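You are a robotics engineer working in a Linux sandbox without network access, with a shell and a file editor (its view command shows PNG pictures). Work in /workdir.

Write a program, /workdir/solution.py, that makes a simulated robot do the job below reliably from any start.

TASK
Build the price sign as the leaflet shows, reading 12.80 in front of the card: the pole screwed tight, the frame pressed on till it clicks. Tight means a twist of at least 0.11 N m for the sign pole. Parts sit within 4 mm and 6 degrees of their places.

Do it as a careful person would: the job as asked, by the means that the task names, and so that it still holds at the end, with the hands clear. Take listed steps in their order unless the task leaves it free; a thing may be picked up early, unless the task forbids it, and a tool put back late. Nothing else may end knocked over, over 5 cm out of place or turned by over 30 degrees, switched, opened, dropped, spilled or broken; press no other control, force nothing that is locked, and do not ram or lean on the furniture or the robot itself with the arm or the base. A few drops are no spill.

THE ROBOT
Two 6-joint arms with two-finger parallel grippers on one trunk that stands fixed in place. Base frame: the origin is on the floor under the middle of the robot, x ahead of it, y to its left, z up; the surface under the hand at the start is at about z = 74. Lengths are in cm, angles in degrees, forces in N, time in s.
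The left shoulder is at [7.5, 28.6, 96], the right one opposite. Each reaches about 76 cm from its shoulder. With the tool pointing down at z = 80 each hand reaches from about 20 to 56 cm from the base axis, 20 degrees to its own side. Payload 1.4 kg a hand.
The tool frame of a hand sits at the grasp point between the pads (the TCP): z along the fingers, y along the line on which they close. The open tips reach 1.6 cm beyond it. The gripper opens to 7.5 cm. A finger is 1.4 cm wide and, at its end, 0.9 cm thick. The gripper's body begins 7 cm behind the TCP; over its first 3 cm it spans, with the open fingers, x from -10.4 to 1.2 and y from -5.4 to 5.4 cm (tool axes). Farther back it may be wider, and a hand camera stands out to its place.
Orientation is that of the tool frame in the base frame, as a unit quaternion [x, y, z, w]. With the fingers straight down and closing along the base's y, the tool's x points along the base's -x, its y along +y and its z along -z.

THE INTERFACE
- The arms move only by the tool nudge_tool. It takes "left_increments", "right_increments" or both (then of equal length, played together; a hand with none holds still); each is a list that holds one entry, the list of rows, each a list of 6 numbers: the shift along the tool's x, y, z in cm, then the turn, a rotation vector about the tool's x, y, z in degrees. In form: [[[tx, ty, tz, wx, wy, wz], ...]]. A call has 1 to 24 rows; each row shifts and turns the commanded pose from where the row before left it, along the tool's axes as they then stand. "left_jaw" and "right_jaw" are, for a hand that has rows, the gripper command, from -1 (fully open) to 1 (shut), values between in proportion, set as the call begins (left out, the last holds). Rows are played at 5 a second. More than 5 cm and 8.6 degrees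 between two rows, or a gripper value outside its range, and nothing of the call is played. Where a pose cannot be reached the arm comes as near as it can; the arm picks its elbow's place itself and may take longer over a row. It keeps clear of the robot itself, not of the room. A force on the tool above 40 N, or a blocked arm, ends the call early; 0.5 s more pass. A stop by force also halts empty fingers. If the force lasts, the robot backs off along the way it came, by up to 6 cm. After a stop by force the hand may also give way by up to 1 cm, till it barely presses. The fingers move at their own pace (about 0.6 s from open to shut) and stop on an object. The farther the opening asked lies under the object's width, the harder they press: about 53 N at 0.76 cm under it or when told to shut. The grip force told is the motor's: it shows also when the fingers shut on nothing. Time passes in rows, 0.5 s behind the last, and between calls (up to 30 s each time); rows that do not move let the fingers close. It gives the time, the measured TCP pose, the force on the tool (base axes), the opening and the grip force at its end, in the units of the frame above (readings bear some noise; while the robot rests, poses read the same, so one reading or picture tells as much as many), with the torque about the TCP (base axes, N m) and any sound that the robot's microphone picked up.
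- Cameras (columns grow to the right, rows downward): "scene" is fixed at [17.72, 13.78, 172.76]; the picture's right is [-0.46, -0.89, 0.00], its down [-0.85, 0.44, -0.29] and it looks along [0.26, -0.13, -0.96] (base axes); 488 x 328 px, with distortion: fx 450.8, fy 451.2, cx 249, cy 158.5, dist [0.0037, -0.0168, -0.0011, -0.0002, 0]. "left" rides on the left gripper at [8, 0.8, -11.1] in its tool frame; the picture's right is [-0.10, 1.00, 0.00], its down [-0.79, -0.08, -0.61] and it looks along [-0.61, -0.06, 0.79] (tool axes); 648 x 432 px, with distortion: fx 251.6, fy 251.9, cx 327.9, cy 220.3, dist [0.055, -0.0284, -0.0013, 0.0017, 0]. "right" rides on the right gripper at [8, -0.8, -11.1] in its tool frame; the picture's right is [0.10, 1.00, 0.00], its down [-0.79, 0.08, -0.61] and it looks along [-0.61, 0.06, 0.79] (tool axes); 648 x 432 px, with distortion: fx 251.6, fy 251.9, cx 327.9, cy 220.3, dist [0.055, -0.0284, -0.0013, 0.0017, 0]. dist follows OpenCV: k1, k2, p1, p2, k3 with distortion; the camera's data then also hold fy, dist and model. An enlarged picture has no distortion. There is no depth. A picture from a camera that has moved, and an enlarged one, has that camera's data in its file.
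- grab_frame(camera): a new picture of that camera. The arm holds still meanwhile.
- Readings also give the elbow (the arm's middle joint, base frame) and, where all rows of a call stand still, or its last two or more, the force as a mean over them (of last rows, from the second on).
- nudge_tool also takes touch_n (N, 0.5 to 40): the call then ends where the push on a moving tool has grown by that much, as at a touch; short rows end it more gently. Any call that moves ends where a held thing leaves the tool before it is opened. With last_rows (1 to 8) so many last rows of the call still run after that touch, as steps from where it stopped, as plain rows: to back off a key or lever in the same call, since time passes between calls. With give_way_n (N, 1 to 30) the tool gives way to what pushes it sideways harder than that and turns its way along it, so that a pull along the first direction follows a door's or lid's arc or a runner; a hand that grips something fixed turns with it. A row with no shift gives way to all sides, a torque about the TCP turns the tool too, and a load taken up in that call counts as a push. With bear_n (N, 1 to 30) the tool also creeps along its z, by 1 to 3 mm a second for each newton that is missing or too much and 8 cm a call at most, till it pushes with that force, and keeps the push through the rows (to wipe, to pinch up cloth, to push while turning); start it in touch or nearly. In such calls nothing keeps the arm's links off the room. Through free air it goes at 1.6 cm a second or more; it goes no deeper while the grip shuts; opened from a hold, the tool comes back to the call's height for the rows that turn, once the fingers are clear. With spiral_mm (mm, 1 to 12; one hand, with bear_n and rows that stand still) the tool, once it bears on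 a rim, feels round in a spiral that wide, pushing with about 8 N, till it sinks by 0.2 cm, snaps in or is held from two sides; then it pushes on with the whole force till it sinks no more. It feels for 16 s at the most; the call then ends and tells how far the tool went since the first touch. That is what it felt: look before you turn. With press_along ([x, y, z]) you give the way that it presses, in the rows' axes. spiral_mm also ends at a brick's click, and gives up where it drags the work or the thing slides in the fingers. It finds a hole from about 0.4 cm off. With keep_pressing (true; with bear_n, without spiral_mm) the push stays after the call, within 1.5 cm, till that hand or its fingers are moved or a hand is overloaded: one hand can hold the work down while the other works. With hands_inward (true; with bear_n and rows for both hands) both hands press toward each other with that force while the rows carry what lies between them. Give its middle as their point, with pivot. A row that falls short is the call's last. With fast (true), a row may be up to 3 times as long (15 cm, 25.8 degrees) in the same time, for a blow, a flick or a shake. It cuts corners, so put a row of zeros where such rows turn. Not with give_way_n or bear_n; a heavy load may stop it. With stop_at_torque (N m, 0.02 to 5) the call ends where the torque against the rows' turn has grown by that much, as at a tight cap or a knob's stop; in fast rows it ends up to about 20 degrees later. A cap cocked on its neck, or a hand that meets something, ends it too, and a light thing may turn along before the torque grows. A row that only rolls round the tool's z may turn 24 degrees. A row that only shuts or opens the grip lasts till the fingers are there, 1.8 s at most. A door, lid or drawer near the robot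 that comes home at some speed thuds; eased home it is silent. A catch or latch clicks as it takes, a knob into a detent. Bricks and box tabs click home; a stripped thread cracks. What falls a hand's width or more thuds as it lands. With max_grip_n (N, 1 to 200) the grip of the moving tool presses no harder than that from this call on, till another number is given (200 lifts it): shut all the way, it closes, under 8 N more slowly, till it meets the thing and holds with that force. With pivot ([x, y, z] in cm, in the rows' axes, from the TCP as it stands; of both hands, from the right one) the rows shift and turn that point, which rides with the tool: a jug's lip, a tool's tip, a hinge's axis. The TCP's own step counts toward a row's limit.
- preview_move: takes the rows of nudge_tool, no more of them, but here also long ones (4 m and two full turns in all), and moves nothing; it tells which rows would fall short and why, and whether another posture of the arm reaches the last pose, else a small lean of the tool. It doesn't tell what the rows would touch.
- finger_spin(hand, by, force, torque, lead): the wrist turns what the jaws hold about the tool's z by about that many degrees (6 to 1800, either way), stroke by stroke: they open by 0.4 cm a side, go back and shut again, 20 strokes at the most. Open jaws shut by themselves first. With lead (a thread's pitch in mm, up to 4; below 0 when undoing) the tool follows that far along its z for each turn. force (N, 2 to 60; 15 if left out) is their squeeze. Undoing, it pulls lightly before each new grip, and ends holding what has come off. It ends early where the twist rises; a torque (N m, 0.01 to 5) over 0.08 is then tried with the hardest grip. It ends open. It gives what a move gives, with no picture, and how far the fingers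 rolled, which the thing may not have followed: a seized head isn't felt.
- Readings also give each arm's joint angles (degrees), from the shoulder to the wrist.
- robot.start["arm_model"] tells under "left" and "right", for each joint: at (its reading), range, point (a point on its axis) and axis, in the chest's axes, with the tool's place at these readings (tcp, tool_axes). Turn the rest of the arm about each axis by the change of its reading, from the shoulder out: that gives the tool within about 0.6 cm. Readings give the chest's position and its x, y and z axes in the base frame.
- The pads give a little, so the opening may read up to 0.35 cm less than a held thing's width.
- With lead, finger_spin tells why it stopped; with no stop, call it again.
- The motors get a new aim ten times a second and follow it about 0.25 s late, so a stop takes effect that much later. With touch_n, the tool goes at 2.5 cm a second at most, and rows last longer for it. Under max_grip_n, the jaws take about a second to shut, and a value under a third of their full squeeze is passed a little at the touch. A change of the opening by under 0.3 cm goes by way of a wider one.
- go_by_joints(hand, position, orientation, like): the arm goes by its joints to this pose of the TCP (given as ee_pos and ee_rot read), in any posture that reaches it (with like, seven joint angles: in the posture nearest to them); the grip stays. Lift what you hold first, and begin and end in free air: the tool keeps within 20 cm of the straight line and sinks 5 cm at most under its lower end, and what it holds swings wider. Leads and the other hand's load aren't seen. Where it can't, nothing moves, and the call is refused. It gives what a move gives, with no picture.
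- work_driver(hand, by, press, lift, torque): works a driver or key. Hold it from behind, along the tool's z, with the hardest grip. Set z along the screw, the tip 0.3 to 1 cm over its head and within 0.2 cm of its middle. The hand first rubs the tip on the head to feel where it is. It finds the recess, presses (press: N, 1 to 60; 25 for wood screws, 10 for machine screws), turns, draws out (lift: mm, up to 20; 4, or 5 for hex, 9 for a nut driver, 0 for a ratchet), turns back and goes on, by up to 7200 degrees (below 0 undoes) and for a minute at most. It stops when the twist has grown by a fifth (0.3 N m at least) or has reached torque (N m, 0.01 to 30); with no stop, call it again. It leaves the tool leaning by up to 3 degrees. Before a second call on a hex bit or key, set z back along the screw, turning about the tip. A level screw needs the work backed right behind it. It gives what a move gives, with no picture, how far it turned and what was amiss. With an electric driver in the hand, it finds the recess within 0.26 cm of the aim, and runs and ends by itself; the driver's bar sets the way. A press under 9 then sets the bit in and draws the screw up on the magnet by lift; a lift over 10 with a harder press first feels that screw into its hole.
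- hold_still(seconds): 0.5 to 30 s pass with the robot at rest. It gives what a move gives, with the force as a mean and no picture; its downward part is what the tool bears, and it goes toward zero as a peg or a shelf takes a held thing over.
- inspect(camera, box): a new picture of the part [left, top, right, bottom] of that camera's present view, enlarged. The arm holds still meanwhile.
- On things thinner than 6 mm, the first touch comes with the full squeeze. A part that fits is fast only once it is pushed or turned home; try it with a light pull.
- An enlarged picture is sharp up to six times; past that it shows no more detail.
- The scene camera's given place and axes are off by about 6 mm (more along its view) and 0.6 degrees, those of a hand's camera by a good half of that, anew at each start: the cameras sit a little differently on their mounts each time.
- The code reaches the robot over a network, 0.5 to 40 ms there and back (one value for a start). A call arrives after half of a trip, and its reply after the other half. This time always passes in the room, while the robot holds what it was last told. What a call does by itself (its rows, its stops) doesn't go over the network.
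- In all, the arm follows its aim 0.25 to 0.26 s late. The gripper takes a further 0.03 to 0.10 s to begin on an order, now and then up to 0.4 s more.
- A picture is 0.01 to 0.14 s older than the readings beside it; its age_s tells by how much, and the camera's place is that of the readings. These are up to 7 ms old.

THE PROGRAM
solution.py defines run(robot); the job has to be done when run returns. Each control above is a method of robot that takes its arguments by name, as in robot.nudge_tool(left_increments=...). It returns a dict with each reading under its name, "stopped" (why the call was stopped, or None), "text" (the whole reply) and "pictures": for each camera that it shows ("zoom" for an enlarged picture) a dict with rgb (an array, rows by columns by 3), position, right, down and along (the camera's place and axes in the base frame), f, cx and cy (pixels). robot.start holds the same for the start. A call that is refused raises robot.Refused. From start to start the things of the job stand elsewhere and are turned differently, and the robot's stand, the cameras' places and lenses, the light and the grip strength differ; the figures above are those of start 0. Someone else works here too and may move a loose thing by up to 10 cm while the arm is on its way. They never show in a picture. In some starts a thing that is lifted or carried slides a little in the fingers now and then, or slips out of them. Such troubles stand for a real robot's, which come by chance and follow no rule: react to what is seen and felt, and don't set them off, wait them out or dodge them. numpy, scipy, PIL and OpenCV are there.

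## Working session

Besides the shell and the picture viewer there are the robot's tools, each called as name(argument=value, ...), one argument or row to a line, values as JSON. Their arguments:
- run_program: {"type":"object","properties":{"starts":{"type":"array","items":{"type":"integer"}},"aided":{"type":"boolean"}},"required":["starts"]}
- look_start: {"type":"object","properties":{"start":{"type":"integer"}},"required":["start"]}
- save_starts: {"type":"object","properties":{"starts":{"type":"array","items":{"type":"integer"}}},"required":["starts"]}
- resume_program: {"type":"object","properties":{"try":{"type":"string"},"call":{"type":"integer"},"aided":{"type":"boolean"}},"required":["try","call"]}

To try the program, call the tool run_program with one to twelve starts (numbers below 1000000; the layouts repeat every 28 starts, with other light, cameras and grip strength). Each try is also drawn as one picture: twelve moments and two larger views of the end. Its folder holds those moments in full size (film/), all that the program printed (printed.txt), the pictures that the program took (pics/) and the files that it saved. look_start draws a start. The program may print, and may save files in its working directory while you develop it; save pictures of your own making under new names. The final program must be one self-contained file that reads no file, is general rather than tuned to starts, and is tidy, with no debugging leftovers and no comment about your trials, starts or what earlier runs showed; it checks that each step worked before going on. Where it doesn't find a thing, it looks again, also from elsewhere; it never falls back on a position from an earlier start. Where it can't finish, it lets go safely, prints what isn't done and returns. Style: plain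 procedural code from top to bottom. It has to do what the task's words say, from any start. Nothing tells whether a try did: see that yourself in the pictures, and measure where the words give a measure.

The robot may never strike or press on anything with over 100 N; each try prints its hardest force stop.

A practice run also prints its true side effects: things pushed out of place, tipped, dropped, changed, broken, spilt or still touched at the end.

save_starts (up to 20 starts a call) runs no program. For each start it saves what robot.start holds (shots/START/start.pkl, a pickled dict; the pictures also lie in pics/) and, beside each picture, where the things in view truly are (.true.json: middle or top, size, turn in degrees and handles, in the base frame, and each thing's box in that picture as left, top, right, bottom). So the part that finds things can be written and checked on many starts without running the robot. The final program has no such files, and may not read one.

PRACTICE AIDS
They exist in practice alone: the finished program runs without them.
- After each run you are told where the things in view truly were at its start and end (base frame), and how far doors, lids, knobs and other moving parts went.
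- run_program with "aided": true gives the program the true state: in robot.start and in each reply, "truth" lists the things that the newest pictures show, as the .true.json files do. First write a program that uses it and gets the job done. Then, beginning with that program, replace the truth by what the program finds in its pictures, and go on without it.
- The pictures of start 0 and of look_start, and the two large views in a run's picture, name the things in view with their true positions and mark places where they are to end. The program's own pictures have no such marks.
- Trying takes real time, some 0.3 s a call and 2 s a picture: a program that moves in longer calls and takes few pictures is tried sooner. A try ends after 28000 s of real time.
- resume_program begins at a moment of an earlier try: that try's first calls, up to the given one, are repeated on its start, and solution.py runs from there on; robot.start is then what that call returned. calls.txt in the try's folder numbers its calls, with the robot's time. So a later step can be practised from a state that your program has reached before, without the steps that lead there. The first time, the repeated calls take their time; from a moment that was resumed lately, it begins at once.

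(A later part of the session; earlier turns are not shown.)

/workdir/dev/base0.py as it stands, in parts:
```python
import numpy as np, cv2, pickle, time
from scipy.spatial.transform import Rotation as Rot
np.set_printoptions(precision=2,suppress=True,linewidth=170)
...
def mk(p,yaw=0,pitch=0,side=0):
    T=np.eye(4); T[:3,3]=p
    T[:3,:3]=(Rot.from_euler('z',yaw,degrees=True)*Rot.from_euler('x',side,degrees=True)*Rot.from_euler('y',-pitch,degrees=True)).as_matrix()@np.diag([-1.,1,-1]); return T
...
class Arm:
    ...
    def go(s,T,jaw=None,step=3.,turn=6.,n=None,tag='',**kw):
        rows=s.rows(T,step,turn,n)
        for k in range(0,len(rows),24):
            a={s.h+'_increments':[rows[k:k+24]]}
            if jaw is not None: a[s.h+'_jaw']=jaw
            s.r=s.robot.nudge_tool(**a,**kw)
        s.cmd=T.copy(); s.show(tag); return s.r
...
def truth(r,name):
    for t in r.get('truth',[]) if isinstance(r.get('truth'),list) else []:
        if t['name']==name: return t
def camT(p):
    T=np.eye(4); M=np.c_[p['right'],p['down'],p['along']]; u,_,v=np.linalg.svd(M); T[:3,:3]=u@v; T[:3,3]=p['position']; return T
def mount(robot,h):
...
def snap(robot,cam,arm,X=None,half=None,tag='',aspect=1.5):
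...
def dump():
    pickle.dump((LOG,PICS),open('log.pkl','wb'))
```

View /workdir/dev/a.png

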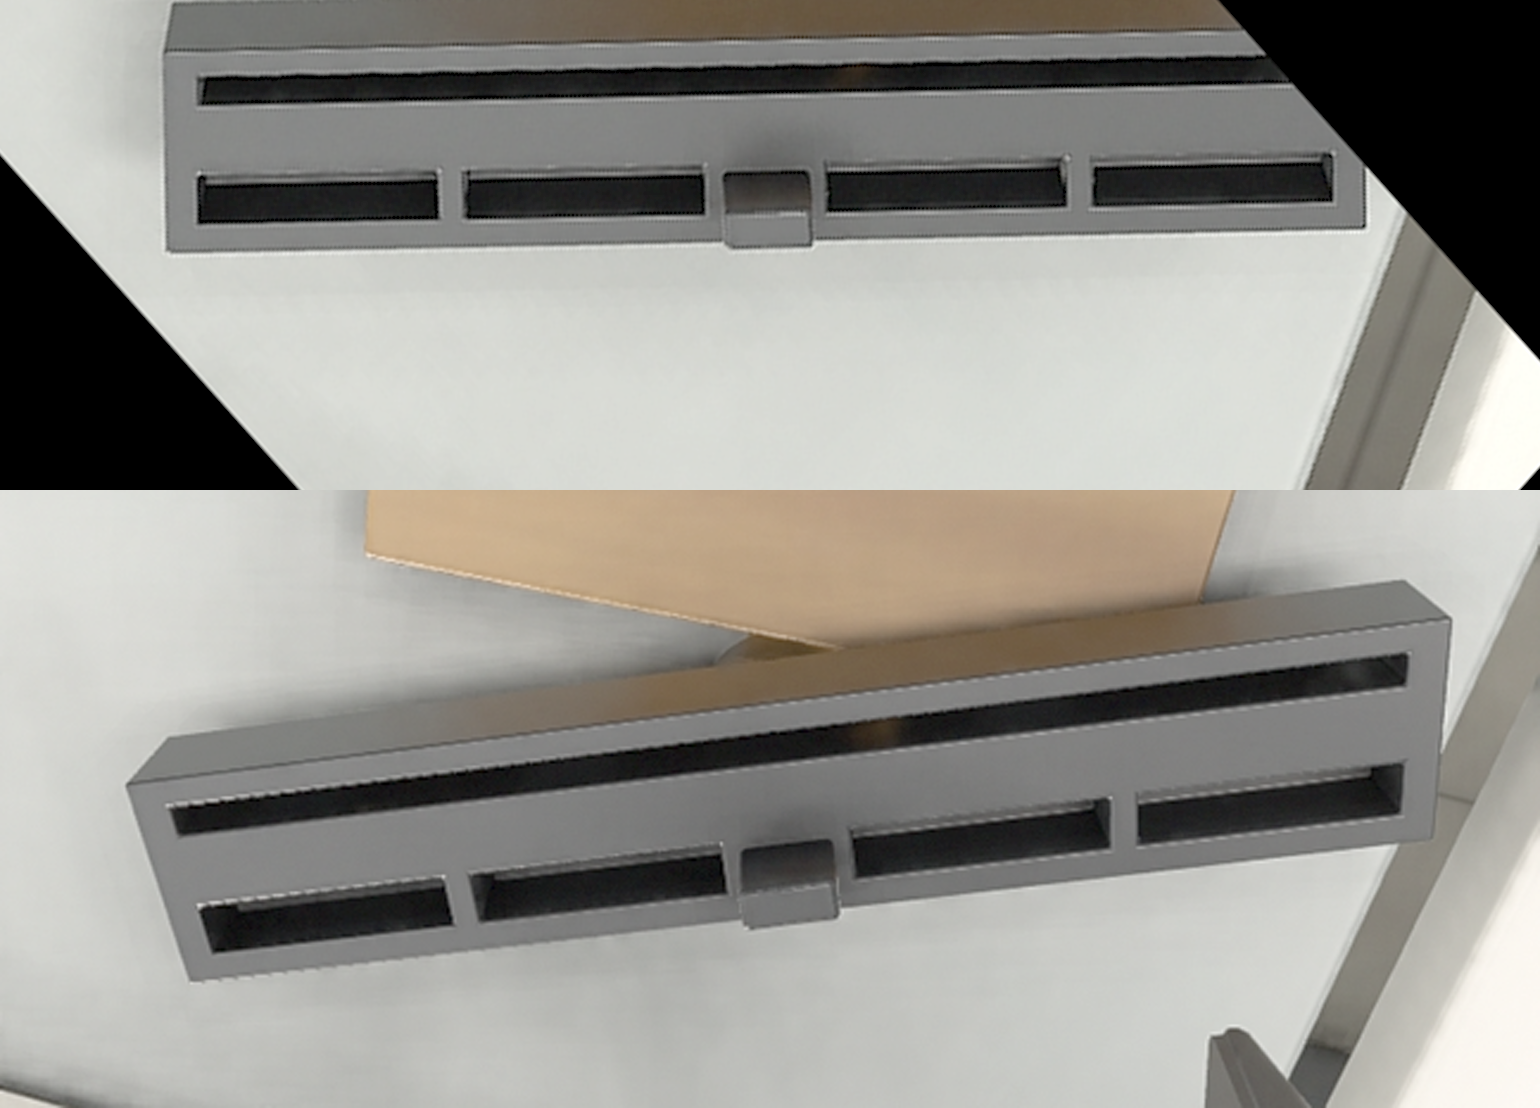

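```bash
mkdir -p /workdir/src && cd /workdir && cat > src/a_geom.py <<'E'
import cv2
import numpy as np
from scipy.ndimage import gaussian_filter1d
from scipy.spatial.transform import Rotation

EX, EY, EZ = np.eye(3)


# ---------------------------------------------------------------- poses (4 x 4, cm and degrees)

def pose(position=(0, 0, 0), rotation=np.eye(3)):
    T = np.eye(4)
    T[:3, :3] = rotation
    T[:3, 3] = position
    return T


def turn(vector):
    return Rotation.from_rotvec(np.radians(vector)).as_matrix()


def turn_of(matrix):
    return np.degrees(Rotation.from_matrix(matrix).as_rotvec())


def shift(x=0.0, y=0.0, z=0.0):
    return pose((x, y, z))


def spin(x=0.0, y=0.0, z=0.0):
    return pose(rotation=turn((x, y, z)))


def stand(x, y, z, yaw=0.0):
    return pose((x, y, z), turn((0, 0, yaw)))


def inv(T):
    return pose(-T[:3, :3].T @ T[:3, 3], T[:3, :3].T)


def nudged(T, six):
    """T shifted and turned along its own axes."""
    return T @ pose(six[:3], turn(six[3:6]))


def moved(T, six):
    """T shifted and turned about its origin along the outer axes."""
    return pose(T[:3, 3] + six[:3], turn(six[3:6]) @ T[:3, :3])


def between(A, B):
    """The six numbers for which moved(A, six) is B."""
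    return np.r_[B[:3, 3] - A[:3, 3], turn_of(B[:3, :3] @ A[:3, :3].T)]


def apply(T, points):
    return np.asarray(points, float) @ T[:3, :3].T + T[:3, 3]


def norm(v):
    return float(np.linalg.norm(v))


def wrap(angle):
    return (angle + 180.0) % 360.0 - 180.0


def yaw_of(T):
    return float(np.degrees(np.arctan2(T[1, 0], T[0, 0])))


def angle_between(a, b):
    return float(np.degrees(np.arctan2(norm(np.cross(a, b)), np.dot(a, b))))

E
cat > src/b_model.py <<'E'

# ---------------------------------------------------------------- shapes
# A shape holds edge samples (point, direction, the normals of the two faces that meet there, which
# side is lighter when both faces or one face show), upright cylinders, and convex solids that hide things.

def new_shape():
    return {"edges": np.zeros((0, 14)), "tubes": [], "solids": []}


def add_edge(shape, a, b, n1, n2, both=0, alone=0, step=0.25, margin=0.08):
    a, b = np.array(a, float), np.array(b, float)
    length = norm(b - a)
    count = max(2, int(round(length / step)))
    along = (b - a) / length
    at = np.linspace(margin, length - margin, 2 * count + 1)[1::2]
    rest = np.tile(np.r_[along, n1, n2, both, alone], (count, 1))
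    shape["edges"] = np.vstack([shape["edges"], np.c_[a + at[:, None] * along, rest]])


def add_box(shape, low, high, tone=0, step=0.25, floor=True):
    ends = np.array([low, high], float)
    axes = np.eye(3)
    for k in range(3):
        i, j = [(2, 1), (2, 0), (0, 1)][k]
        for si in (0, 1):
            for sj in (0, 1):
                if not floor and i == 2 and si == 0:
                    continue
                a = ends[0].copy()
                a[i], a[j] = ends[si, i], ends[sj, j]
                b = a.copy()
                b[k] = ends[1, k]
                add_edge(shape, a, b, axes[i] * (2 * si - 1), axes[j] * (2 * sj - 1), 0, -tone, step)
    shape["solids"].append((np.vstack([axes, -axes]), np.r_[ends[1], -ends[0]]))


def add_opening(shape, x, y, z, length, width, step=0.25):
    for s in (-1, 1):
        add_edge(shape, (x - length / 2, y + s * width / 2, z), (x + length / 2, y + s * width / 2, z),
                 EZ, -s * EY, -1, -1, step)
        add_edge(shape, (x + s * length / 2, y - width / 2, z), (x + s * length / 2, y + width / 2, z),
                 EZ, -s * EX, -1, -1, step / 2)


def add_ring(shape, radius, z, up, both=0, alone=0, step=0.25):
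    t = np.linspace(0, 2 * np.pi, max(16, int(2 * np.pi * radius / step)), endpoint=False)
    out = np.c_[np.cos(t), np.sin(t), 0 * t]
    rest = np.tile([both, alone], (len(t), 1))
    ring = np.c_[out * radius + z * EZ, np.cross(EZ, out), np.tile(up * EZ, (len(t), 1)), out, rest]
    shape["edges"] = np.vstack([shape["edges"], ring])


def add_cylinder(shape, radius, z0, z1, tone=0, step=0.25, top=True, floor=True):
    if top:
        add_ring(shape, radius, z1, 1, 0, -tone, step)
    if floor:
        add_ring(shape, radius, z0, -1, 0, -tone, step)
    shape["tubes"].append((radius, z0, z1, -tone, step))
    t = np.linspace(0, 2 * np.pi, 24, endpoint=False)
    sides = np.c_[np.cos(t), np.sin(t), 0 * t]
    shape["solids"].append((np.vstack([sides, EZ, -EZ]), np.r_[np.full(24, radius * 0.99), z1, -z0]))


def hull_solid(points):
    planes = np.unique(np.round(ConvexHull(points).equations, 6), axis=0)
    return planes[:, :3], -planes[:, 3]


def hidden(points, eye, solid, slack=0.03):
    """Which of the points the convex solid hides from the eye."""
    A, b = solid
    room = (b - slack) - points @ A.T
    rate = (eye - points) @ A.T
    rate[np.abs(rate) < 1e-9] = 1e-9
    t = room / rate
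    enter = np.where(rate < 0, t, 0.0).max(axis=1)
    leave = np.where(rate > 0, t, 1.0).min(axis=1)
    return np.maximum(enter, 0.0) < np.minimum(leave, 1.0)


def shown_edges(shape, eye):
    """Points, directions, outward vectors, expected contrast and weights of the edges that face the eye."""
    E = shape["edges"]
    sight = eye - E[:, :3]
    sight /= np.linalg.norm(sight, axis=1)[:, None]
    c1, c2 = (E[:, 6:9] * sight).sum(1), (E[:, 9:12] * sight).sum(1)
    both = (c1 > 0) & (c2 > 0)
    sign = np.where(both, E[:, 12], E[:, 13])
    out = np.where(E[:, 12:13] != 0, E[:, 9:12], E[:, 6:9] + E[:, 9:12])
    weight = np.where(both & (sign == 0), 0.5, 1.0)
    keep = ((c1 > 0) | (c2 > 0)) & ~(both & (sign == 0) & (np.minimum(c1, c2) < 0.08))
    rows = [np.c_[E[:, :6], out, sign, weight][keep]]
    for radius, z0, z1, alone, step in shape["tubes"]:
        far = norm(eye[:2])
        if far > radius * 1.05:
            z = np.linspace(z0, z1, 2 * max(2, int((z1 - z0) / step)) + 1)[1::2]
            for s in (-1, 1):
                t = np.arctan2(eye[1], eye[0]) + s * np.arccos(radius / far)
                side = np.array([np.cos(t), np.sin(t), 0.0])
                rest = np.tile(np.r_[EZ, side, alone, 1.0], (len(z), 1))
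                rows.append(np.c_[side * radius + z[:, None] * EZ, rest])
    return np.vstack(rows)

E
sed -i 's/^from scipy.spatial.transform import Rotation/from scipy.spatial import ConvexHull\nfrom scipy.spatial.transform import Rotation/' src/a_geom.py
cat > src/c_fit.py <<'E'

# ---------------------------------------------------------------- fitting shapes to pictures

def make_view(picture):
    """A picture without distortion, with its camera's pose as read."""
    rgb = np.ascontiguousarray(picture["rgb"])
    f, cx, cy = picture["f"], picture["cx"], picture["cy"]
    if picture.get("dist") is not None:
        given = np.array([[f, 0, cx], [0, picture["fy"], cy], [0, 0, 1]])
        wanted = np.array([[f, 0, cx], [0, f, cy], [0, 0, 1]])
        maps = cv2.initUndistortRectifyMap(given, np.array(picture["dist"], float), None, wanted,
                                           rgb.shape[1::-1], cv2.CV_32FC1)
        rgb = cv2.remap(rgb, *maps, cv2.INTER_LINEAR, borderMode=cv2.BORDER_REPLICATE)
    u, _, v = np.linalg.svd(np.c_[picture["right"], picture["down"], picture["along"]])
    tones = cv2.GaussianBlur(np.log(rgb.astype(np.float32) + 16), (0, 0), 0.8)
    return {"rgb": rgb, "tones": tones, "f": f, "centre": np.array([cx, cy], float),
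            "size": np.array(rgb.shape[1::-1]), "read": pose(picture["position"], u @ v), "blocks": []}


def project(view, points):
    """Pixels of points given in the camera's frame."""
    return points[..., :2] / np.maximum(points[..., 2:], 0.5) * view["f"] + view["centre"]


def pixels_at(image, uv):
    uv = uv.astype(np.float32)
    return cv2.remap(image, uv[..., 0], uv[..., 1], cv2.INTER_LINEAR, borderMode=cv2.BORDER_REPLICATE)


def edges_in_view(view, shapes, poses, used):
    """For each used shape, its edge samples that nothing hides. Poses are in the camera's frame."""
    found = []
    for k in used:
        T = poses[k]
        rows = shown_edges(shapes[k], inv(T)[:3, 3])
        points = apply(T, rows[:, :3])
        uv = project(view, points)
        keep = (points[:, 2] > 3) & (uv > 4).all(1) & (uv < view["size"] - 5).all(1)
        for j, (shape, U) in enumerate(list(zip(shapes, poses)) + view["blocks"]):
            back = inv(U)
            for solid in shape["solids"]:
                if keep.any():
                    keep[keep] = ~hidden(apply(back, points[keep]), back[:3, 3], solid,
                                         0.03 if j == k else shape.get("slack", -0.02))
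        rows, points, uv = rows[keep], points[keep], uv[keep]
        along = (project(view, points + 0.01 * rows[:, 3:6] @ T[:3, :3].T) - uv) * 100
        pace = np.linalg.norm(along, axis=1)
        normal = along[:, ::-1] * [1, -1] / np.maximum(pace, 1e-9)[:, None]
        out = project(view, points + 0.01 * rows[:, 6:9] @ T[:3, :3].T) - uv
        sign = rows[:, 9] * np.sign((out * normal).sum(1))
        weight = rows[:, 10] * np.clip(pace * points[:, 2] / view["f"], 0, 1)
        keep = weight > 0.12
        found.append({"part": k, "points": rows[keep, :3], "uv": uv[keep], "normal": normal[keep],
                      "sign": sign[keep], "weight": weight[keep]})
    return found


def edge_profiles(view, uv, normal, sign, reach):
    """Edge strength (0 to 1) across each sample, thinned to its peaks, and the peaks' exact places."""
    s = np.arange(-reach - 2, reach + 3, dtype=float)
    line = uv[:, None, :] + s[None, :, None] * normal[:, None, :]
    along = normal[:, None, ::-1] * [1, -1]
    tones = sum(pixels_at(view["tones"], line + t * along) for t in (-2.4, -1.2, 0, 1.2, 2.4)) / 5
    slope = (tones[:, 2:] - tones[:, :-2]) / 2
    size = np.sqrt((slope ** 2).mean(2))
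    size = np.where(slope.mean(2) * sign[:, None] < 0, 0.2 * size, size)
    left, mid, right = size[:, :-2], size[:, 1:-1], size[:, 2:]
    peak = (mid >= left) & (mid > right)
    place = s[2:-2] + np.where(peak, 0.5 * (left - right) / np.minimum(left - 2 * mid + right, -1e-9), 0)
    strength = mid ** 2 / (mid ** 2 + 0.022 ** 2) * (0.7 + 0.3 * np.minimum(mid / 0.2, 1))
    return np.where(peak, strength, 0.0), place


def fit(views, shapes, place, spread, used=None, start=None, reach=(30, 8, 5), draws=1500):
    """Adjusts numbers x (0 is the expectation, spread their uncertainty) till the shapes' edges lie on the
    pictures' edges. place(x) lists, for each view, the shapes' poses in that camera's frame.
    Gives x, its remaining uncertainty, and for each shape the share of its edges that were found."""
    spread = np.asarray(spread, float)
    used = list(range(len(shapes))) if used is None else used
    z = np.zeros(len(spread)) if start is None else np.asarray(start, float) / spread
    random = np.random.default_rng(0)
    result = {"x": z * spread, "cov": np.diag(spread ** 2), "match": np.zeros(len(shapes)),
              "count": np.zeros(len(shapes)), "score": 0.0}
    for stage, far in enumerate(reach):
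        now = place(z * spread)
        tried = [place((z + 1e-3 * e) * spread) for e in np.eye(len(z))]
        J, G, S, W, K = [], [], [], [], []
        for v, view in enumerate(views):
            for e in edges_in_view(view, shapes, now[v], used):
                if len(e["uv"]):
                    k = e["part"]
                    J.append(np.stack([((project(view, apply(t[v][k], e["points"])) - e["uv"])
                                        * e["normal"]).sum(1) * 1e3 for t in tried], axis=1))
                    g, s = edge_profiles(view, e["uv"], e["normal"], e["sign"], far)
                    G.append(g), S.append(s), W.append(e["weight"]), K.append(np.full(len(g), k))
        if not J:
            return result
        J, G, S, W, K = map(np.concatenate, (J, G, S, W, K))
        best = np.argsort(-G, axis=1)[:, :max(3, far // 3)]
        g, s = np.take_along_axis(G, best, 1), np.take_along_axis(S, best, 1)
        seeds = [np.zeros(len(z))]
        wide = max(1.2, far / 9)
        if stage == 0 and draws:
            soft = np.minimum(gaussian_filter1d(G, wide, axis=1) * wide * 2.5, 1)
            soft[:, [0, -1]] = 0
            some = random.permutation(len(J))[:400]
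            steps = random.normal(size=(draws, len(z))) * random.uniform(0.2, 1, size=(draws, 1))
            at = np.clip(np.rint(steps @ J[some].T + far), 0, 2 * far).astype(int)
            seeds += list(steps[np.argsort(-(soft[some, at] @ W[some]))[:8]])
        top = -np.inf
        for step in seeds:
            for sigma in np.r_[np.geomspace(1.5 * wide, 1.0, 8), 1.0, 1.0]:
                miss = s - (J @ step)[:, None]
                like = g * np.exp(-0.5 * (miss / sigma) ** 2)
                total = like.sum(1)
                trust = W * total / (total + 0.15) / sigma ** 2 * 0.25
                H = (J * trust[:, None]).T @ J + np.eye(len(z))
                step = step + np.linalg.solve(H, J.T @ (trust * (like * miss).sum(1) / (total + 1e-9)) - z - step)
            hit = (g * np.exp(-0.5 * ((s - (J @ step)[:, None]) / 1.5) ** 2)).max(1)
            worth = hit @ W - 1.0 * (z + step) @ (z + step)
            if worth > top:
                top, chosen, hits, information = worth, step, hit, H
        z = z + chosen
        count = np.bincount(K, W, len(shapes))
        result = {"x": z * spread, "cov": np.linalg.inv(information) * np.outer(spread, spread), "count": count,
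                  "match": np.bincount(K, W * hits, len(shapes)) / np.maximum(count, 1e-6),
                  "score": float(hits @ W / W.sum())}
    return result

E
cat > dev/dbg.py <<'E'
def overlay(view, shapes, poses, used=None, scale=1, gamma=0.7):
    im=(255*(view['rgb']/255.)**gamma).astype('u1')[:,:,::-1]
    im=cv2.resize(im,None,fx=scale,fy=scale,interpolation=cv2.INTER_CUBIC)
    cols=[(0,255,0),(0,0,255),(255,0,255),(255,128,0),(0,200,255)]
    for e in edges_in_view(view,shapes,poses,range(len(shapes)) if used is None else used):
        for u in e['uv']:
            cv2.circle(im,tuple(np.rint(((u+.5)*scale-.5)*8).astype(int).tolist()),7,cols[e['part']%5],-1,cv2.LINE_AA,3)
    return im
def sheet(path, ims, cols=2, W=None):
    if W: ims=[cv2.resize(i,None,fx=min(W/i.shape[1],W*0.675/i.shape[0]),fy=min(W/i.shape[1],W*0.675/i.shape[0]),interpolation=cv2.INTER_AREA) for i in ims]
    h=max(i.shape[0] for i in ims); w=max(i.shape[1] for i in ims)
    ims=[np.pad(i,((0,h-i.shape[0]),(0,w-i.shape[1]),(0,0))) for i in ims]
    while len(ims)%cols: ims.append(np.zeros_like(ims[0]))
    cv2.imwrite(path,np.vstack([np.hstack(ims[i:i+cols]) for i in range(0,len(ims),cols)]))
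E
cat > dev/t1.py <<'E'
import pickle,time
for f in ['src/a_geom.py','src/b_model.py','src/c_fit.py','dev/dbg.py']: exec(open(f).read())
np.set_printoptions(precision=2,suppress=True,linewidth=170)
LOG,P=pickle.load(open('runs/006_start0/log.pkl','rb'))
foot=new_shape(); add_cylinder(foot,6,0,1.4,-1); add_cylinder(foot,1.6,1.4,2.0,0,floor=False); add_cylinder(foot,.4,2.0,3.1,0,.15,top=False,floor=False); add_ring(foot,.3,3.2,1,-1,-1,.1)
frame=new_shape(); add_box(frame,(-8.8,-1.5,2.6),(8.8,1.5,4.9),-1); add_box(frame,(-.62,-.95,4.9),(.62,-.45,6.1),0,floor=False); add_cylinder(frame,1.3,0,2.6,-1,top=False)
for x in (-6.55,-2.65,2.65,6.55): add_opening(frame,x,-.7,4.9,3.58,.78)
add_opening(frame,0,.93,4.9,16.6,.47)
pole=new_shape(); add_cylinder(pole,1.08,0,9.2,0); add_cylinder(pole,.5,9.2,10.4,0,.15,top=False,floor=False); add_ring(pole,.33,10.5,1,-1,-1,.1)
board=new_shape(); add_box(board,(-6,-8.5,0),(6,8.5,1.2))
holder=new_shape(); add_box(holder,(-10.5,-5.2,0),(10.5,5.2,2))
for x,y in [(-7.8,-3.6),(-2.6,-3.6),(2.6,-3.6),(7.8,-3.6),(-5.2,3.6),(0,3.6),(5.2,3.6)]: add_box(holder,(x-1.7,y-.3,2),(x+1.7,y+.3,6.7),1,floor=False)
ch=new_shape(); add_box(ch,(-9.25,-2.5,0),(9.25,2.5,2.5)); add_box(ch,(-8.2,-.15,2.5),(8.2,.15,12.5),0)
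shapes=[foot,frame,pole,board,holder,ch]
W=[stand(43.1,5.5,74,-90),stand(50.5,27.6,74,111),stand(35.7,26.3,75.2,-87),stand(40.7,26.6,74,-87),stand(37.7,-14.2,74,-94),stand(48.9,-16.7,74,-94)]
if __name__=='__main__':
  ims=[]
  for i in [0,1,4,6,9,12,19,21]:
    p=P[i]; v=make_view(p); h=p['cam']; rd=p['read']
    tool=pose(rd[h+'_ee_pos'],Rotation.from_quat(rd[h+'_ee_rot']).as_matrix()); M=inv(tool)@v['read']
    place=lambda x:[[inv(nudged(tool,x)@M)@T for T in W]]
    t=time.time(); r=fit([v],shapes,place,[.6,.6,.6,3,3,3],reach=(30,12,6,4),draws=4000)
    print(i,h,rd[h+'_joint angles'],r['x'],r['match'],'%.2f'%(time.time()-t))
    ims.append(overlay(v,shapes,place(r['x'])[0]))
  sheet('dev/a.png',ims,2)
E
python3 dev/t1.py
```

```text
0 left [30.4, 28.0, 0.0, 76.1, 75.9, 89.9, 30.2] [ 0.12  0.68 -0.08 -0.78  3.17 -0.2 ] [0.72 0.5  0.66 0.72 0.73 0.76] 0.86
1 left [31.8, 45.1, 0.0, 73.4, 61.6, 89.8, 31.7] [ 0.07  1.1  -0.01 -1.03  2.7  -0.22] [0.62 0.49 0.54 0.59 0.72 0.7 ] 0.50
4 left [38.9, 27.6, 0.0, 110.4, 18.3, 107.9, 35.1] [ 0.63  1.35  0.64 -1.97  2.59  0.71] [0.56 0.53 0.   0.48 0.73 0.7 ] 0.41
6 left [6.1, 18.2, 0.0, 99.7, 62.5, 90.4, 6.0] [ 0.39  0.01 -0.27  0.74  2.75  0.02] [0.65 0.67 0.68 0.71 0.74 0.69] 0.43
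9 left [1.8, 53.2, 0.0, 44.1, 83.4, 90.0, 21.6] [ 0.6   0.11 -0.4   0.36  2.07 -0.02] [0.66 0.78 0.   0.6  0.   0.  ] 0.26
12 left [-1.7, 37.2, 0.0, 78.7, 64.9, 89.9, 109.3] [ 0.    0.37 -0.42 -2.26  1.91  0.49] [0.   0.84 0.51 0.66 0.   0.  ] 0.28
19 right [24.8, 24.3, 0.0, 88.5, 66.8, 89.7, 24.9] [ 0.06 -0.12 -0.83  1.27 -1.42 -1.62] [0.67 0.67 0.   0.58 0.75 0.61] 0.50
21 right [42.2, 29.9, 0.0, 91.7, 58.5, 89.9, -47.5] [ 0.56 -0.02 -0.86  0.98  0.44 -1.72] [0.41 0.18 0.18 0.37 0.76 0.77] 0.45
```

View /workdir/dev/a.png

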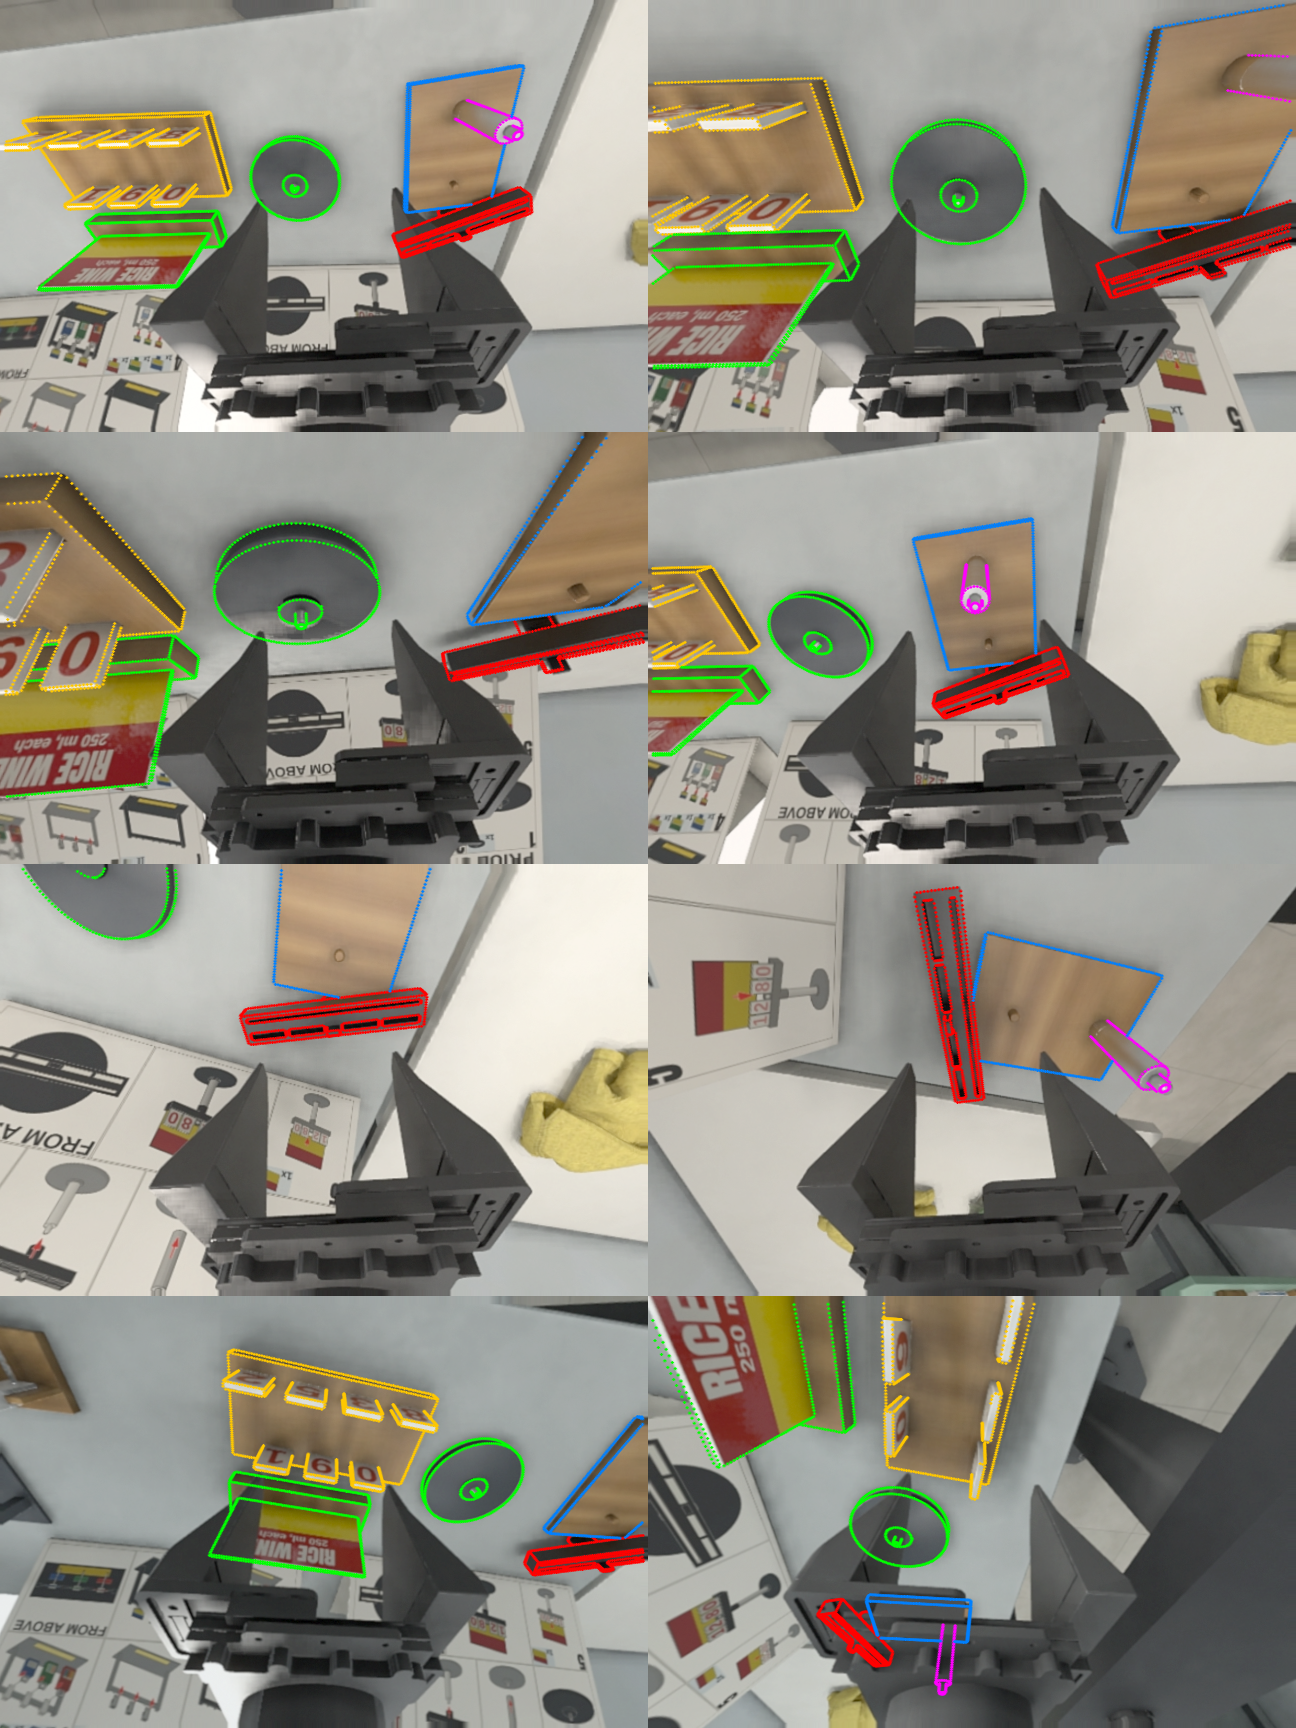

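```bash
cd /workdir && cat > src/d_arm.py <<'E'

# ---------------------------------------------------------------- the arms' geometry

JOINTS = [0, 1, 3, 4, 5, 6]


def make_chain(model, chest):
    """The six joints of an arm in the base frame."""
    axes = np.array(model["axis"], float)[JOINTS] @ chest[:3, :3].T
    u, _, v = np.linalg.svd(np.array(model["tool_axes"], float).T)
    return {"axes": axes / np.linalg.norm(axes, axis=1)[:, None],
            "points": apply(chest, np.array(model["point"])[JOINTS]),
            "at": np.array(model["at"], float)[JOINTS], "range": np.array(model["range"], float)[JOINTS],
            "tool": chest @ pose(model["tcp"], u @ v)}


def forward(chain, q):
    """The tool's pose at joint angles q, with a point on each joint's axis and each axis."""
    turns = turn(chain["axes"] * (q - chain["at"])[:, None])
    R, t = np.eye(3), np.zeros(3)
    points, axes = np.zeros((6, 3)), np.zeros((6, 3))
    for i in range(6):
        p = chain["points"][i]
        points[i], axes[i] = R @ p + t, R @ chain["axes"][i]
        R = R @ turns[i]
        t = points[i] - R @ p
    return pose(t, R) @ chain["tool"], points, axes


def jacobian(T, points, axes):
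    """Shift (cm) and turn (degrees) of the tool for each degree of each joint."""
    return np.vstack([np.radians(np.cross(axes, T[:3, 3] - points)).T, axes.T])

E
cat dev/base0.py > solution.py; cat >> solution.py <<'E'
def run(robot):
    L=Arm(robot,'left'); R=Arm(robot,'right')
    rng=np.random.default_rng(1)
    foot=np.array(truth(robot.start,'sign foot')['centre'])
    for A,B,sg in [(L,R,1),(R,L,-1)]:
        B.go(mk([28,-sg*48,97]),step=4.5)
        n=0
        while n<22:
            p=[rng.uniform(foot[0]-14,foot[0]+5),foot[1]+(rng.uniform(-12,22) if sg>0 else rng.uniform(-28,-2)),rng.uniform(91,99)]
            az=np.degrees(np.arctan2(p[1]-30*sg,p[0]-6))
            yaw=az+rng.uniform(-105,105) if n%3 else rng.uniform(-20,20)
            T=mk(p,yaw=yaw,pitch=rng.uniform(-10,15),side=rng.uniform(-20,20))
            rows=A.rows(T,15,25)
            t=robot.preview_move(**{A.h+'_increments':[rows]})['text']
            if 'short' in t and 'would fall' in t: continue
            A.go(T,step=4.5,turn=8); A.go(T); n+=1
            snap(robot,A.h,A,tag='cal')
    print(t)
    dump()
    pickle.dump(robot.start,open('start.pkl','wb'))
E
```

```text
(no output)
```

run_program(
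  starts=[0,9],
  aided=true,
)

```text
start 0: the program ran to its end; ended at 139 s after 198 calls; force stops 0; side effects: none; picture: runs/007_start0/film.png
truly, at the start (base frame, cm): number one tile middle [40.9, -19.6, 77.6], turned -94.0 degrees; number two tile middle [33.6, -21.7, 77.6], turned -94.0 degrees; number eight tile middle [34.7, -6.1, 77.6], turned -94.0 degrees; number zero tile middle [41.7, -9.3, 77.6], turned -94.0 degrees; rice wine card middle [48.8, -16.7, 80.5], turned -94.0 degrees; sign pole middle [35.7, 26.3, 80.4], turned -87.0 degrees; number frame middle [50.5, 27.6, 77.0], turned 111.0 degrees; number five tile middle [33.9, -16.5, 77.6], turned -94.0 degrees; number three tile middle [34.3, -11.3, 77.6], turned -94.0 degrees; number nine tile middle [41.3, -14.4, 77.6], turned -94.0 degrees; tile holder middle [37.7, -14.2, 75.0], turned -94.0 degrees; sign foot middle [43.1, 5.5, 75.6], turned -90.0 degrees; card holder middle [48.9, -16.7, 75.2], turned -94.0 degrees; peg board middle [40.7, 26.6, 75.2], turned -87.0 degrees; display hook middle [34.4, -45.1, 78.7], turned -90.0 degrees; display hook middle [34.4, -50.5, 78.7], turned -90.0 degrees
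truly, at the end (base frame, cm): number one tile middle [40.9, -19.6, 77.6], turned -94.0 degrees; number two tile middle [33.6, -21.7, 77.6], turned -94.0 degrees; number eight tile middle [34.7, -6.1, 77.6], turned -94.0 degrees; number zero tile middle [41.7, -9.3, 77.6], turned -94.0 degrees; rice wine card middle [48.8, -16.7, 80.5], turned -94.0 degrees; sign pole middle [35.7, 26.3, 80.4], turned -87.0 degrees; number frame middle [50.5, 27.6, 77.0], turned 111.0 degrees; sign foot middle [43.1, 5.5, 75.6], turned -90.0 degrees; number three tile middle [34.3, -11.3, 77.6], turned -94.0 degrees; number nine tile middle [41.3, -14.4, 77.6], turned -94.0 degrees; tile holder middle [37.7, -14.2, 75.0], turned -94.0 degrees; number five tile middle [33.9, -16.5, 77.6], turned -94.0 degrees; card holder middle [48.9, -16.7, 75.2], turned -94.0 degrees; folded t-shirt middle [29.0, 67.0, 77.1], turned -89.0 degrees; folded t-shirt middle [30.0, 67.4, 75.0], turned -91.0 degrees; leaflet middle [69.5, 12.8, 87.3], turned -94.0 degrees
ap 7.48 0.1  
 r t110.3 cmd [34.37 -8.19 95.46] err [ 0.1   0.15 -0.22  0.25  0.41 -0.45] F [9.0, 5.6, 2.2] gap 7.48 0.0  
 r t111.0 cmd [34.37 -8.19 95.46] err [ 0.07  0.14 -0.25  0.11  0.48 -0.34] F [1.2, 0.0, -1.2] gap 7.48 0.1  
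 r t112.2 cmd [ 40.89 -16.    94.19] err [ 0.03 -0.07 -0.23  0.06  0.58  0.09] F [-1.0, -0.4, -1.0] gap 7.48 0.1  
 r t113.0 cmd [ 40.89 -16.    94.19] err [ 0.03 -0.09 -0.22 -0.03  0.46 -0.04] F [1.2, 0.4, -0.2] gap 7.48 0.1  
 r t115.5 cmd [ 30.34 -21.14  92.69] err [ 0.15  0.05 -0.08  0.31  0.34 -0.1 ] F [8.1, 4.7, 1.2] gap 7.48 0.1  
 r t116.3 cmd [ 30.34 -21.14  92.69] err [ 0.12  0.11 -0.11  0.3   0.36  0.  ] F [1.8, 0.6, 0.3] gap 7.48 0.2  
 r t118.5 cmd [34.26 -7.51 97.44] err [-0.18 -0.18  0.01 -0.17  0.55 -0.63] F [-4.5, -2.8, -1.8] gap 7.48 0.2  
 r t119.2 cmd [34.26 -7.51 97.44] err [-0.19 -0.14  0.05 -0.17  0.53 -0.4 ] F [-1.4, -1.3, -0.8] gap 7.48 0.1  
 r t120.4 cmd [ 32.84 -16.17  94.95] err [-0.13  0.22 -0.1   0.17  0.82 -0.39] F [3.5, 3.3, 1.4] gap 7.48 0.1  
 r t121.1 cmd [ 32.84 -16.17  94.95] err [-0.16  0.24 -0.11  0.17  0.82 -0.39] F [0.9, 1.7, 0.3] gap 7.48 0.0  
 r t125.1 cmd [33.15 -2.26 93.22] err [-0.04 -0.23  0.15 -0.38  0.19 -0.63] F [-1.5, -2.8, 0.0] gap 7.48 0.1  
 r t125.8 cmd [33.15 -2.26 93.22] err [-0.03 -0.24  0.17 -0.34  0.29 -0.62] F [-0.8, -2.2, -0.2] gap 7.48 0.0  
 r t128.2 cmd [32.41 -9.88 94.01] err [-0.    0.27 -0.17  0.18  0.14 -0.04] F [3.3, 4.2, -0.1] gap 7.48 0.0  
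 r t128.9 cmd [32.41 -9.88 94.01] err [-0.01  0.27 -0.19  0.18  0.14 -0.04] F [0.6, 1.6, 0.3] gap 7.48 0.1  
 r t131.1 cmd [ 44.93 -21.16  97.62] err [-0.14 -0.03  0.04 -0.12 -0.13  0.02] F [-10.9, -0.9, -4.7] gap 7.48 0.1  
 r t131.8 cmd [ 44.93 -21.16  97.62] err [-0.11 -0.    0.06 -0.11 -0.26  0.14] F [-2.0, -1.0, -1.0] gap 7.48 0.1  
 r t133.8 cmd [ 32.15 -11.01  94.52] err [ 0.04  0.08  0.17  0.67 -0.21 -0.54] F [-1.3, -1.1, -0.7] gap 7.48 0.0  
 r t134.5 cmd [ 32.15 -11.01  94.52] err [ 0.03  0.12  0.17  0.67 -0.21 -0.54] F [-1.3, -0.6, 0.0] gap 7.48 0.0  
 r t136.3 cmd [ 32.97 -13.31  95.35] err [-0.15 -0.08 -0.25 -0.51  0.9   0.25] F [5.3, 2.8, 1.1] gap 7.48 0.1  
 r t137.1 cmd [ 32.97 -13.31  95.35] err [-0.18 -0.09 -0.26 -0.63  0.98  0.39] F [2.0, 0.8, 0.3] gap 7.48 0.1  
 r t138.4 cmd [42.23 -0.84 93.86] err [-0.18 -0.12  0.06  0.36  0.28 -0.05] F [5.3, 1.8, 1.3] gap 7.48 0.1  
 r t139.2 cmd [42.23 -0.84 93.86] err [-0.19 -0.12  0.04  0.36  0.28 -0.05] F [-0.5, 0.5, 0.0] gap 7.48 0.1  
every row is in reach

start 9: the program ran to its end; ended at 142 s after 190 calls; force stops 0; side effects: none; picture: runs/007_start9/film.png
truly, at the start (base frame, cm): number one tile middle [38.5, -17.9, 77.6], turned -96.0 degrees; number two tile middle [31.1, -19.7, 77.6], turned -96.0 degrees; number eight tile middle [32.8, -4.2, 77.6], turned -96.0 degrees; number zero tile middle [39.7, -7.5, 77.6], turned -96.0 degrees; rice wine card middle [47.1, -8.2, 80.5], turned -93.0 degrees; sign pole middle [36.4, 31.8, 80.4], turned -104.0 degrees; number frame middle [45.6, 29.4, 78.2], turned -104.0 degrees; number five tile middle [31.6, -14.5, 77.6], turned -96.0 degrees; number nine tile middle [39.1, -12.7, 77.6], turned -96.0 degrees; number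 three tile middle [32.2, -9.3, 77.6], turned -96.0 degrees; tile holder middle [35.5, -12.3, 75.0], turned -96.0 degrees; card holder middle [47.1, -8.2, 75.2], turned -93.0 degrees; display hook middle [29.4, -40.1, 78.7], turned -90.0 degrees; sign foot middle [38.1, 10.5, 75.6], turned -90.0 degrees; display hook middle [29.4, -45.5, 78.7], turned -90.0 degrees; hook holder middle [31.4, -45.5, 76.8], turned -90.0 degrees
truly, at the end (base frame, cm): number one tile middle [38.5, -17.9, 77.6], turned -96.0 degrees; number two tile middle [31.1, -19.7, 77.6], turned -96.0 degrees; number eight tile middle [32.8, -4.2, 77.6], turned -96.0 degrees; number zero tile middle [39.7, -7.5, 77.6], turned -96.0 degrees; rice wine card middle [47.1, -8.2, 80.5], turned -93.0 degrees; sign pole middle [36.4, 31.8, 80.4], turned -104.0 degrees; number frame middle [45.6, 29.4, 78.2], turned -104.0 degrees; number three tile middle [32.2, -9.3, 77.6], turned -96.0 degrees; number five tile middle [31.6, -14.5, 77.6], turned -96.0 degrees; number nine tile middle [39.1, -12.7, 77.6], turned -96.0 degrees; tile holder middle [35.5, -12.3, 75.0], turned -96.0 degrees; sign foot middle [38.1, 10.5, 75.6], turned -90.0 degrees; card holder middle [47.1, -8.2, 75.2], turned -93.0 degrees; folded t-shirt middle [24.0, 72.0, 77.1], turned -89.0 degrees; peg board middle [41.2, 30.6, 75.2], turned -104.0 degrees; folded t-shirt middle [25.0, 72.4, 75.0], turned -91.0 degrees
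-0.3, -1.1] gap 7.48 0.1  
 r t110.0 cmd [26.34 -8.13 91.75] err [-0.02  0.19 -0.15 -0.03  0.48 -0.14] F [4.2, 6.7, 0.9] gap 7.48 0.0  
 r t110.7 cmd [26.34 -8.13 91.75] err [-0.12  0.07 -0.19 -0.03  0.48 -0.14] F [2.5, 2.6, 0.8] gap 7.48 0.1  
 r t112.9 cmd [ 29.58 -14.96  96.93] err [-0.01  0.12 -0.27 -0.27  0.82  0.19] F [-0.6, 0.0, -1.5] gap 7.48 0.1  
 r t113.6 cmd [ 29.58 -14.96  96.93] err [-0.01  0.13 -0.27 -0.27  0.82  0.19] F [0.0, 0.5, 0.1] gap 7.48 0.0  
 r t117.2 cmd [28.21 -6.72 94.71] err [ 0.12 -0.08 -0.07 -0.52  0.11 -0.56] F [0.3, 0.9, 1.5] gap 7.48 0.1  
 r t117.9 cmd [28.21 -6.72 94.71] err [ 0.07 -0.02 -0.07 -0.53  0.09 -0.46] F [0.7, 1.4, 0.8] gap 7.48 0.0  
 r t119.3 cmd [ 39.8  -15.89  91.74] err [-0.06  0.03  0.01  0.14 -0.12 -0.05] F [-5.9, -2.0, -1.5] gap 7.48 0.0  
 r t120.0 cmd [ 39.8  -15.89  91.74] err [-0.02  0.11 -0.    0.09 -0.22 -0.06] F [-2.3, -0.6, -1.2] gap 7.48 0.1  
 r t123.4 cmd [26.61 -7.45 93.71] err [ 0.02 -0.01  0.03  0.07 -0.   -0.06] F [-3.8, -7.8, -1.9] gap 7.48 0.1  
 r t124.1 cmd [26.61 -7.45 93.71] err [ 0.04 -0.02  0.05  0.19  0.01 -0.06] F [-1.8, -1.7, -0.3] gap 7.48 0.0  
 r t126.9 cmd [36.84  0.51 92.31] err [-0.13  0.11 -0.32 -0.51  0.31  0.37] F [7.4, 5.1, 1.6] gap 7.48 0.1  
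 r t127.7 cmd [36.84  0.51 92.31] err [-0.08  0.02 -0.35 -0.49  0.33  0.22] F [1.8, 1.5, -0.1] gap 7.48 0.0  
 r t131.0 cmd [29.37 -3.19 95.46] err [ 0.08  0.2  -0.36  0.05  0.65 -0.12] F [-4.3, -5.4, -3.8] gap 7.48 0.0  
 r t131.8 cmd [29.37 -3.19 95.46] err [ 0.1   0.18 -0.35  0.05  0.65 -0.27] F [1.1, 0.6, 0.2] gap 7.48 0.1  
 r t133.2 cmd [ 35.89 -11.    94.19] err [-0.02 -0.1  -0.31  0.17  0.6   0.09] F [5.6, 2.9, 0.4] gap 7.48 0.2  
 r t133.9 cmd [ 35.89 -11.    94.19] err [-0.02 -0.11 -0.33  0.04  0.69  0.2 ] F [1.8, 1.3, 0.6] gap 7.48 0.0  
 r t136.1 cmd [ 25.34 -16.14  92.69] err [ 0.1   0.09 -0.13  0.31  0.52 -0.08] F [1.5, 0.4, -0.6] gap 7.48 0.1  
 r t136.8 cmd [ 25.34 -16.14  92.69] err [ 0.1   0.09 -0.12  0.31  0.52 -0.08] F [0.4, -0.6, -0.1] gap 7.48 0.2  
 r t138.3 cmd [ 31.05 -15.98  96.12] err [-0.03  0.01 -0.16  0.18 -0.27  0.26] F [2.3, 0.9, 0.4] gap 7.48 0.1  
 r t139.1 cmd [ 31.05 -15.98  96.12] err [-0.04  0.01 -0.17  0.09 -0.22  0.34] F [-1.4, 0.3, -0.4] gap 7.48 0.1  
 r t141.2 cmd [29.26 -2.51 97.44] err [ 0.13 -0.19  0.06 -0.08  0.05 -0.48] F [3.4, 3.2, 2.3] gap 7.48 0.1  
 r t142.0 cmd [29.26 -2.51 97.44] err [ 0.14 -0.19  0.05 -0.08  0.07 -0.6 ] F [1.2, 0.6, 1.0] gap 7.48 0.1  
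every row is in reach
```

```bash
cd /workdir; ls -lt --time-style=full-iso runs | head -4; ls -l --time-style=full-iso runs/*_start9 | head
```

```text
total 24
drwxr-xr-x 4 agent agent 4096 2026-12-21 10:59:36.167050564 +0000 007_start9
drwxr-xr-x 4 agent agent 4096 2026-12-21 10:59:35.615050564 +0000 007_start0
drwxr-xr-x 4 agent agent 4096 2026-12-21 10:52:34.971050564 +0000 006_start0
total 40084
-rw-r--r-- 1 agent agent     4230 1970-01-01 00:00:00.000000000 +0000 calls.txt
drwxr-xr-x 2 agent agent     4096 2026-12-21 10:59:36.067050564 +0000 film
-rw-r--r-- 1 agent agent  1347987 1970-01-01 00:00:00.000000000 +0000 film.png
-rw-r--r-- 1 agent agent 37484295 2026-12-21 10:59:25.219050564 +0000 log.pkl
drwxr-xr-x 2 agent agent     4096 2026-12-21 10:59:25.022210200 +0000 pics
-rw-r--r-- 1 agent agent     9945 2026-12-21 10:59:25.047050564 +0000 printed.txt
-rw-r--r-- 1 agent agent     4227 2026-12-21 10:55:40.024127022 +0000 solution.py
-rw-r--r-- 1 agent agent  2166880 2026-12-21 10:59:25.235050564 +0000 start.pkl
```

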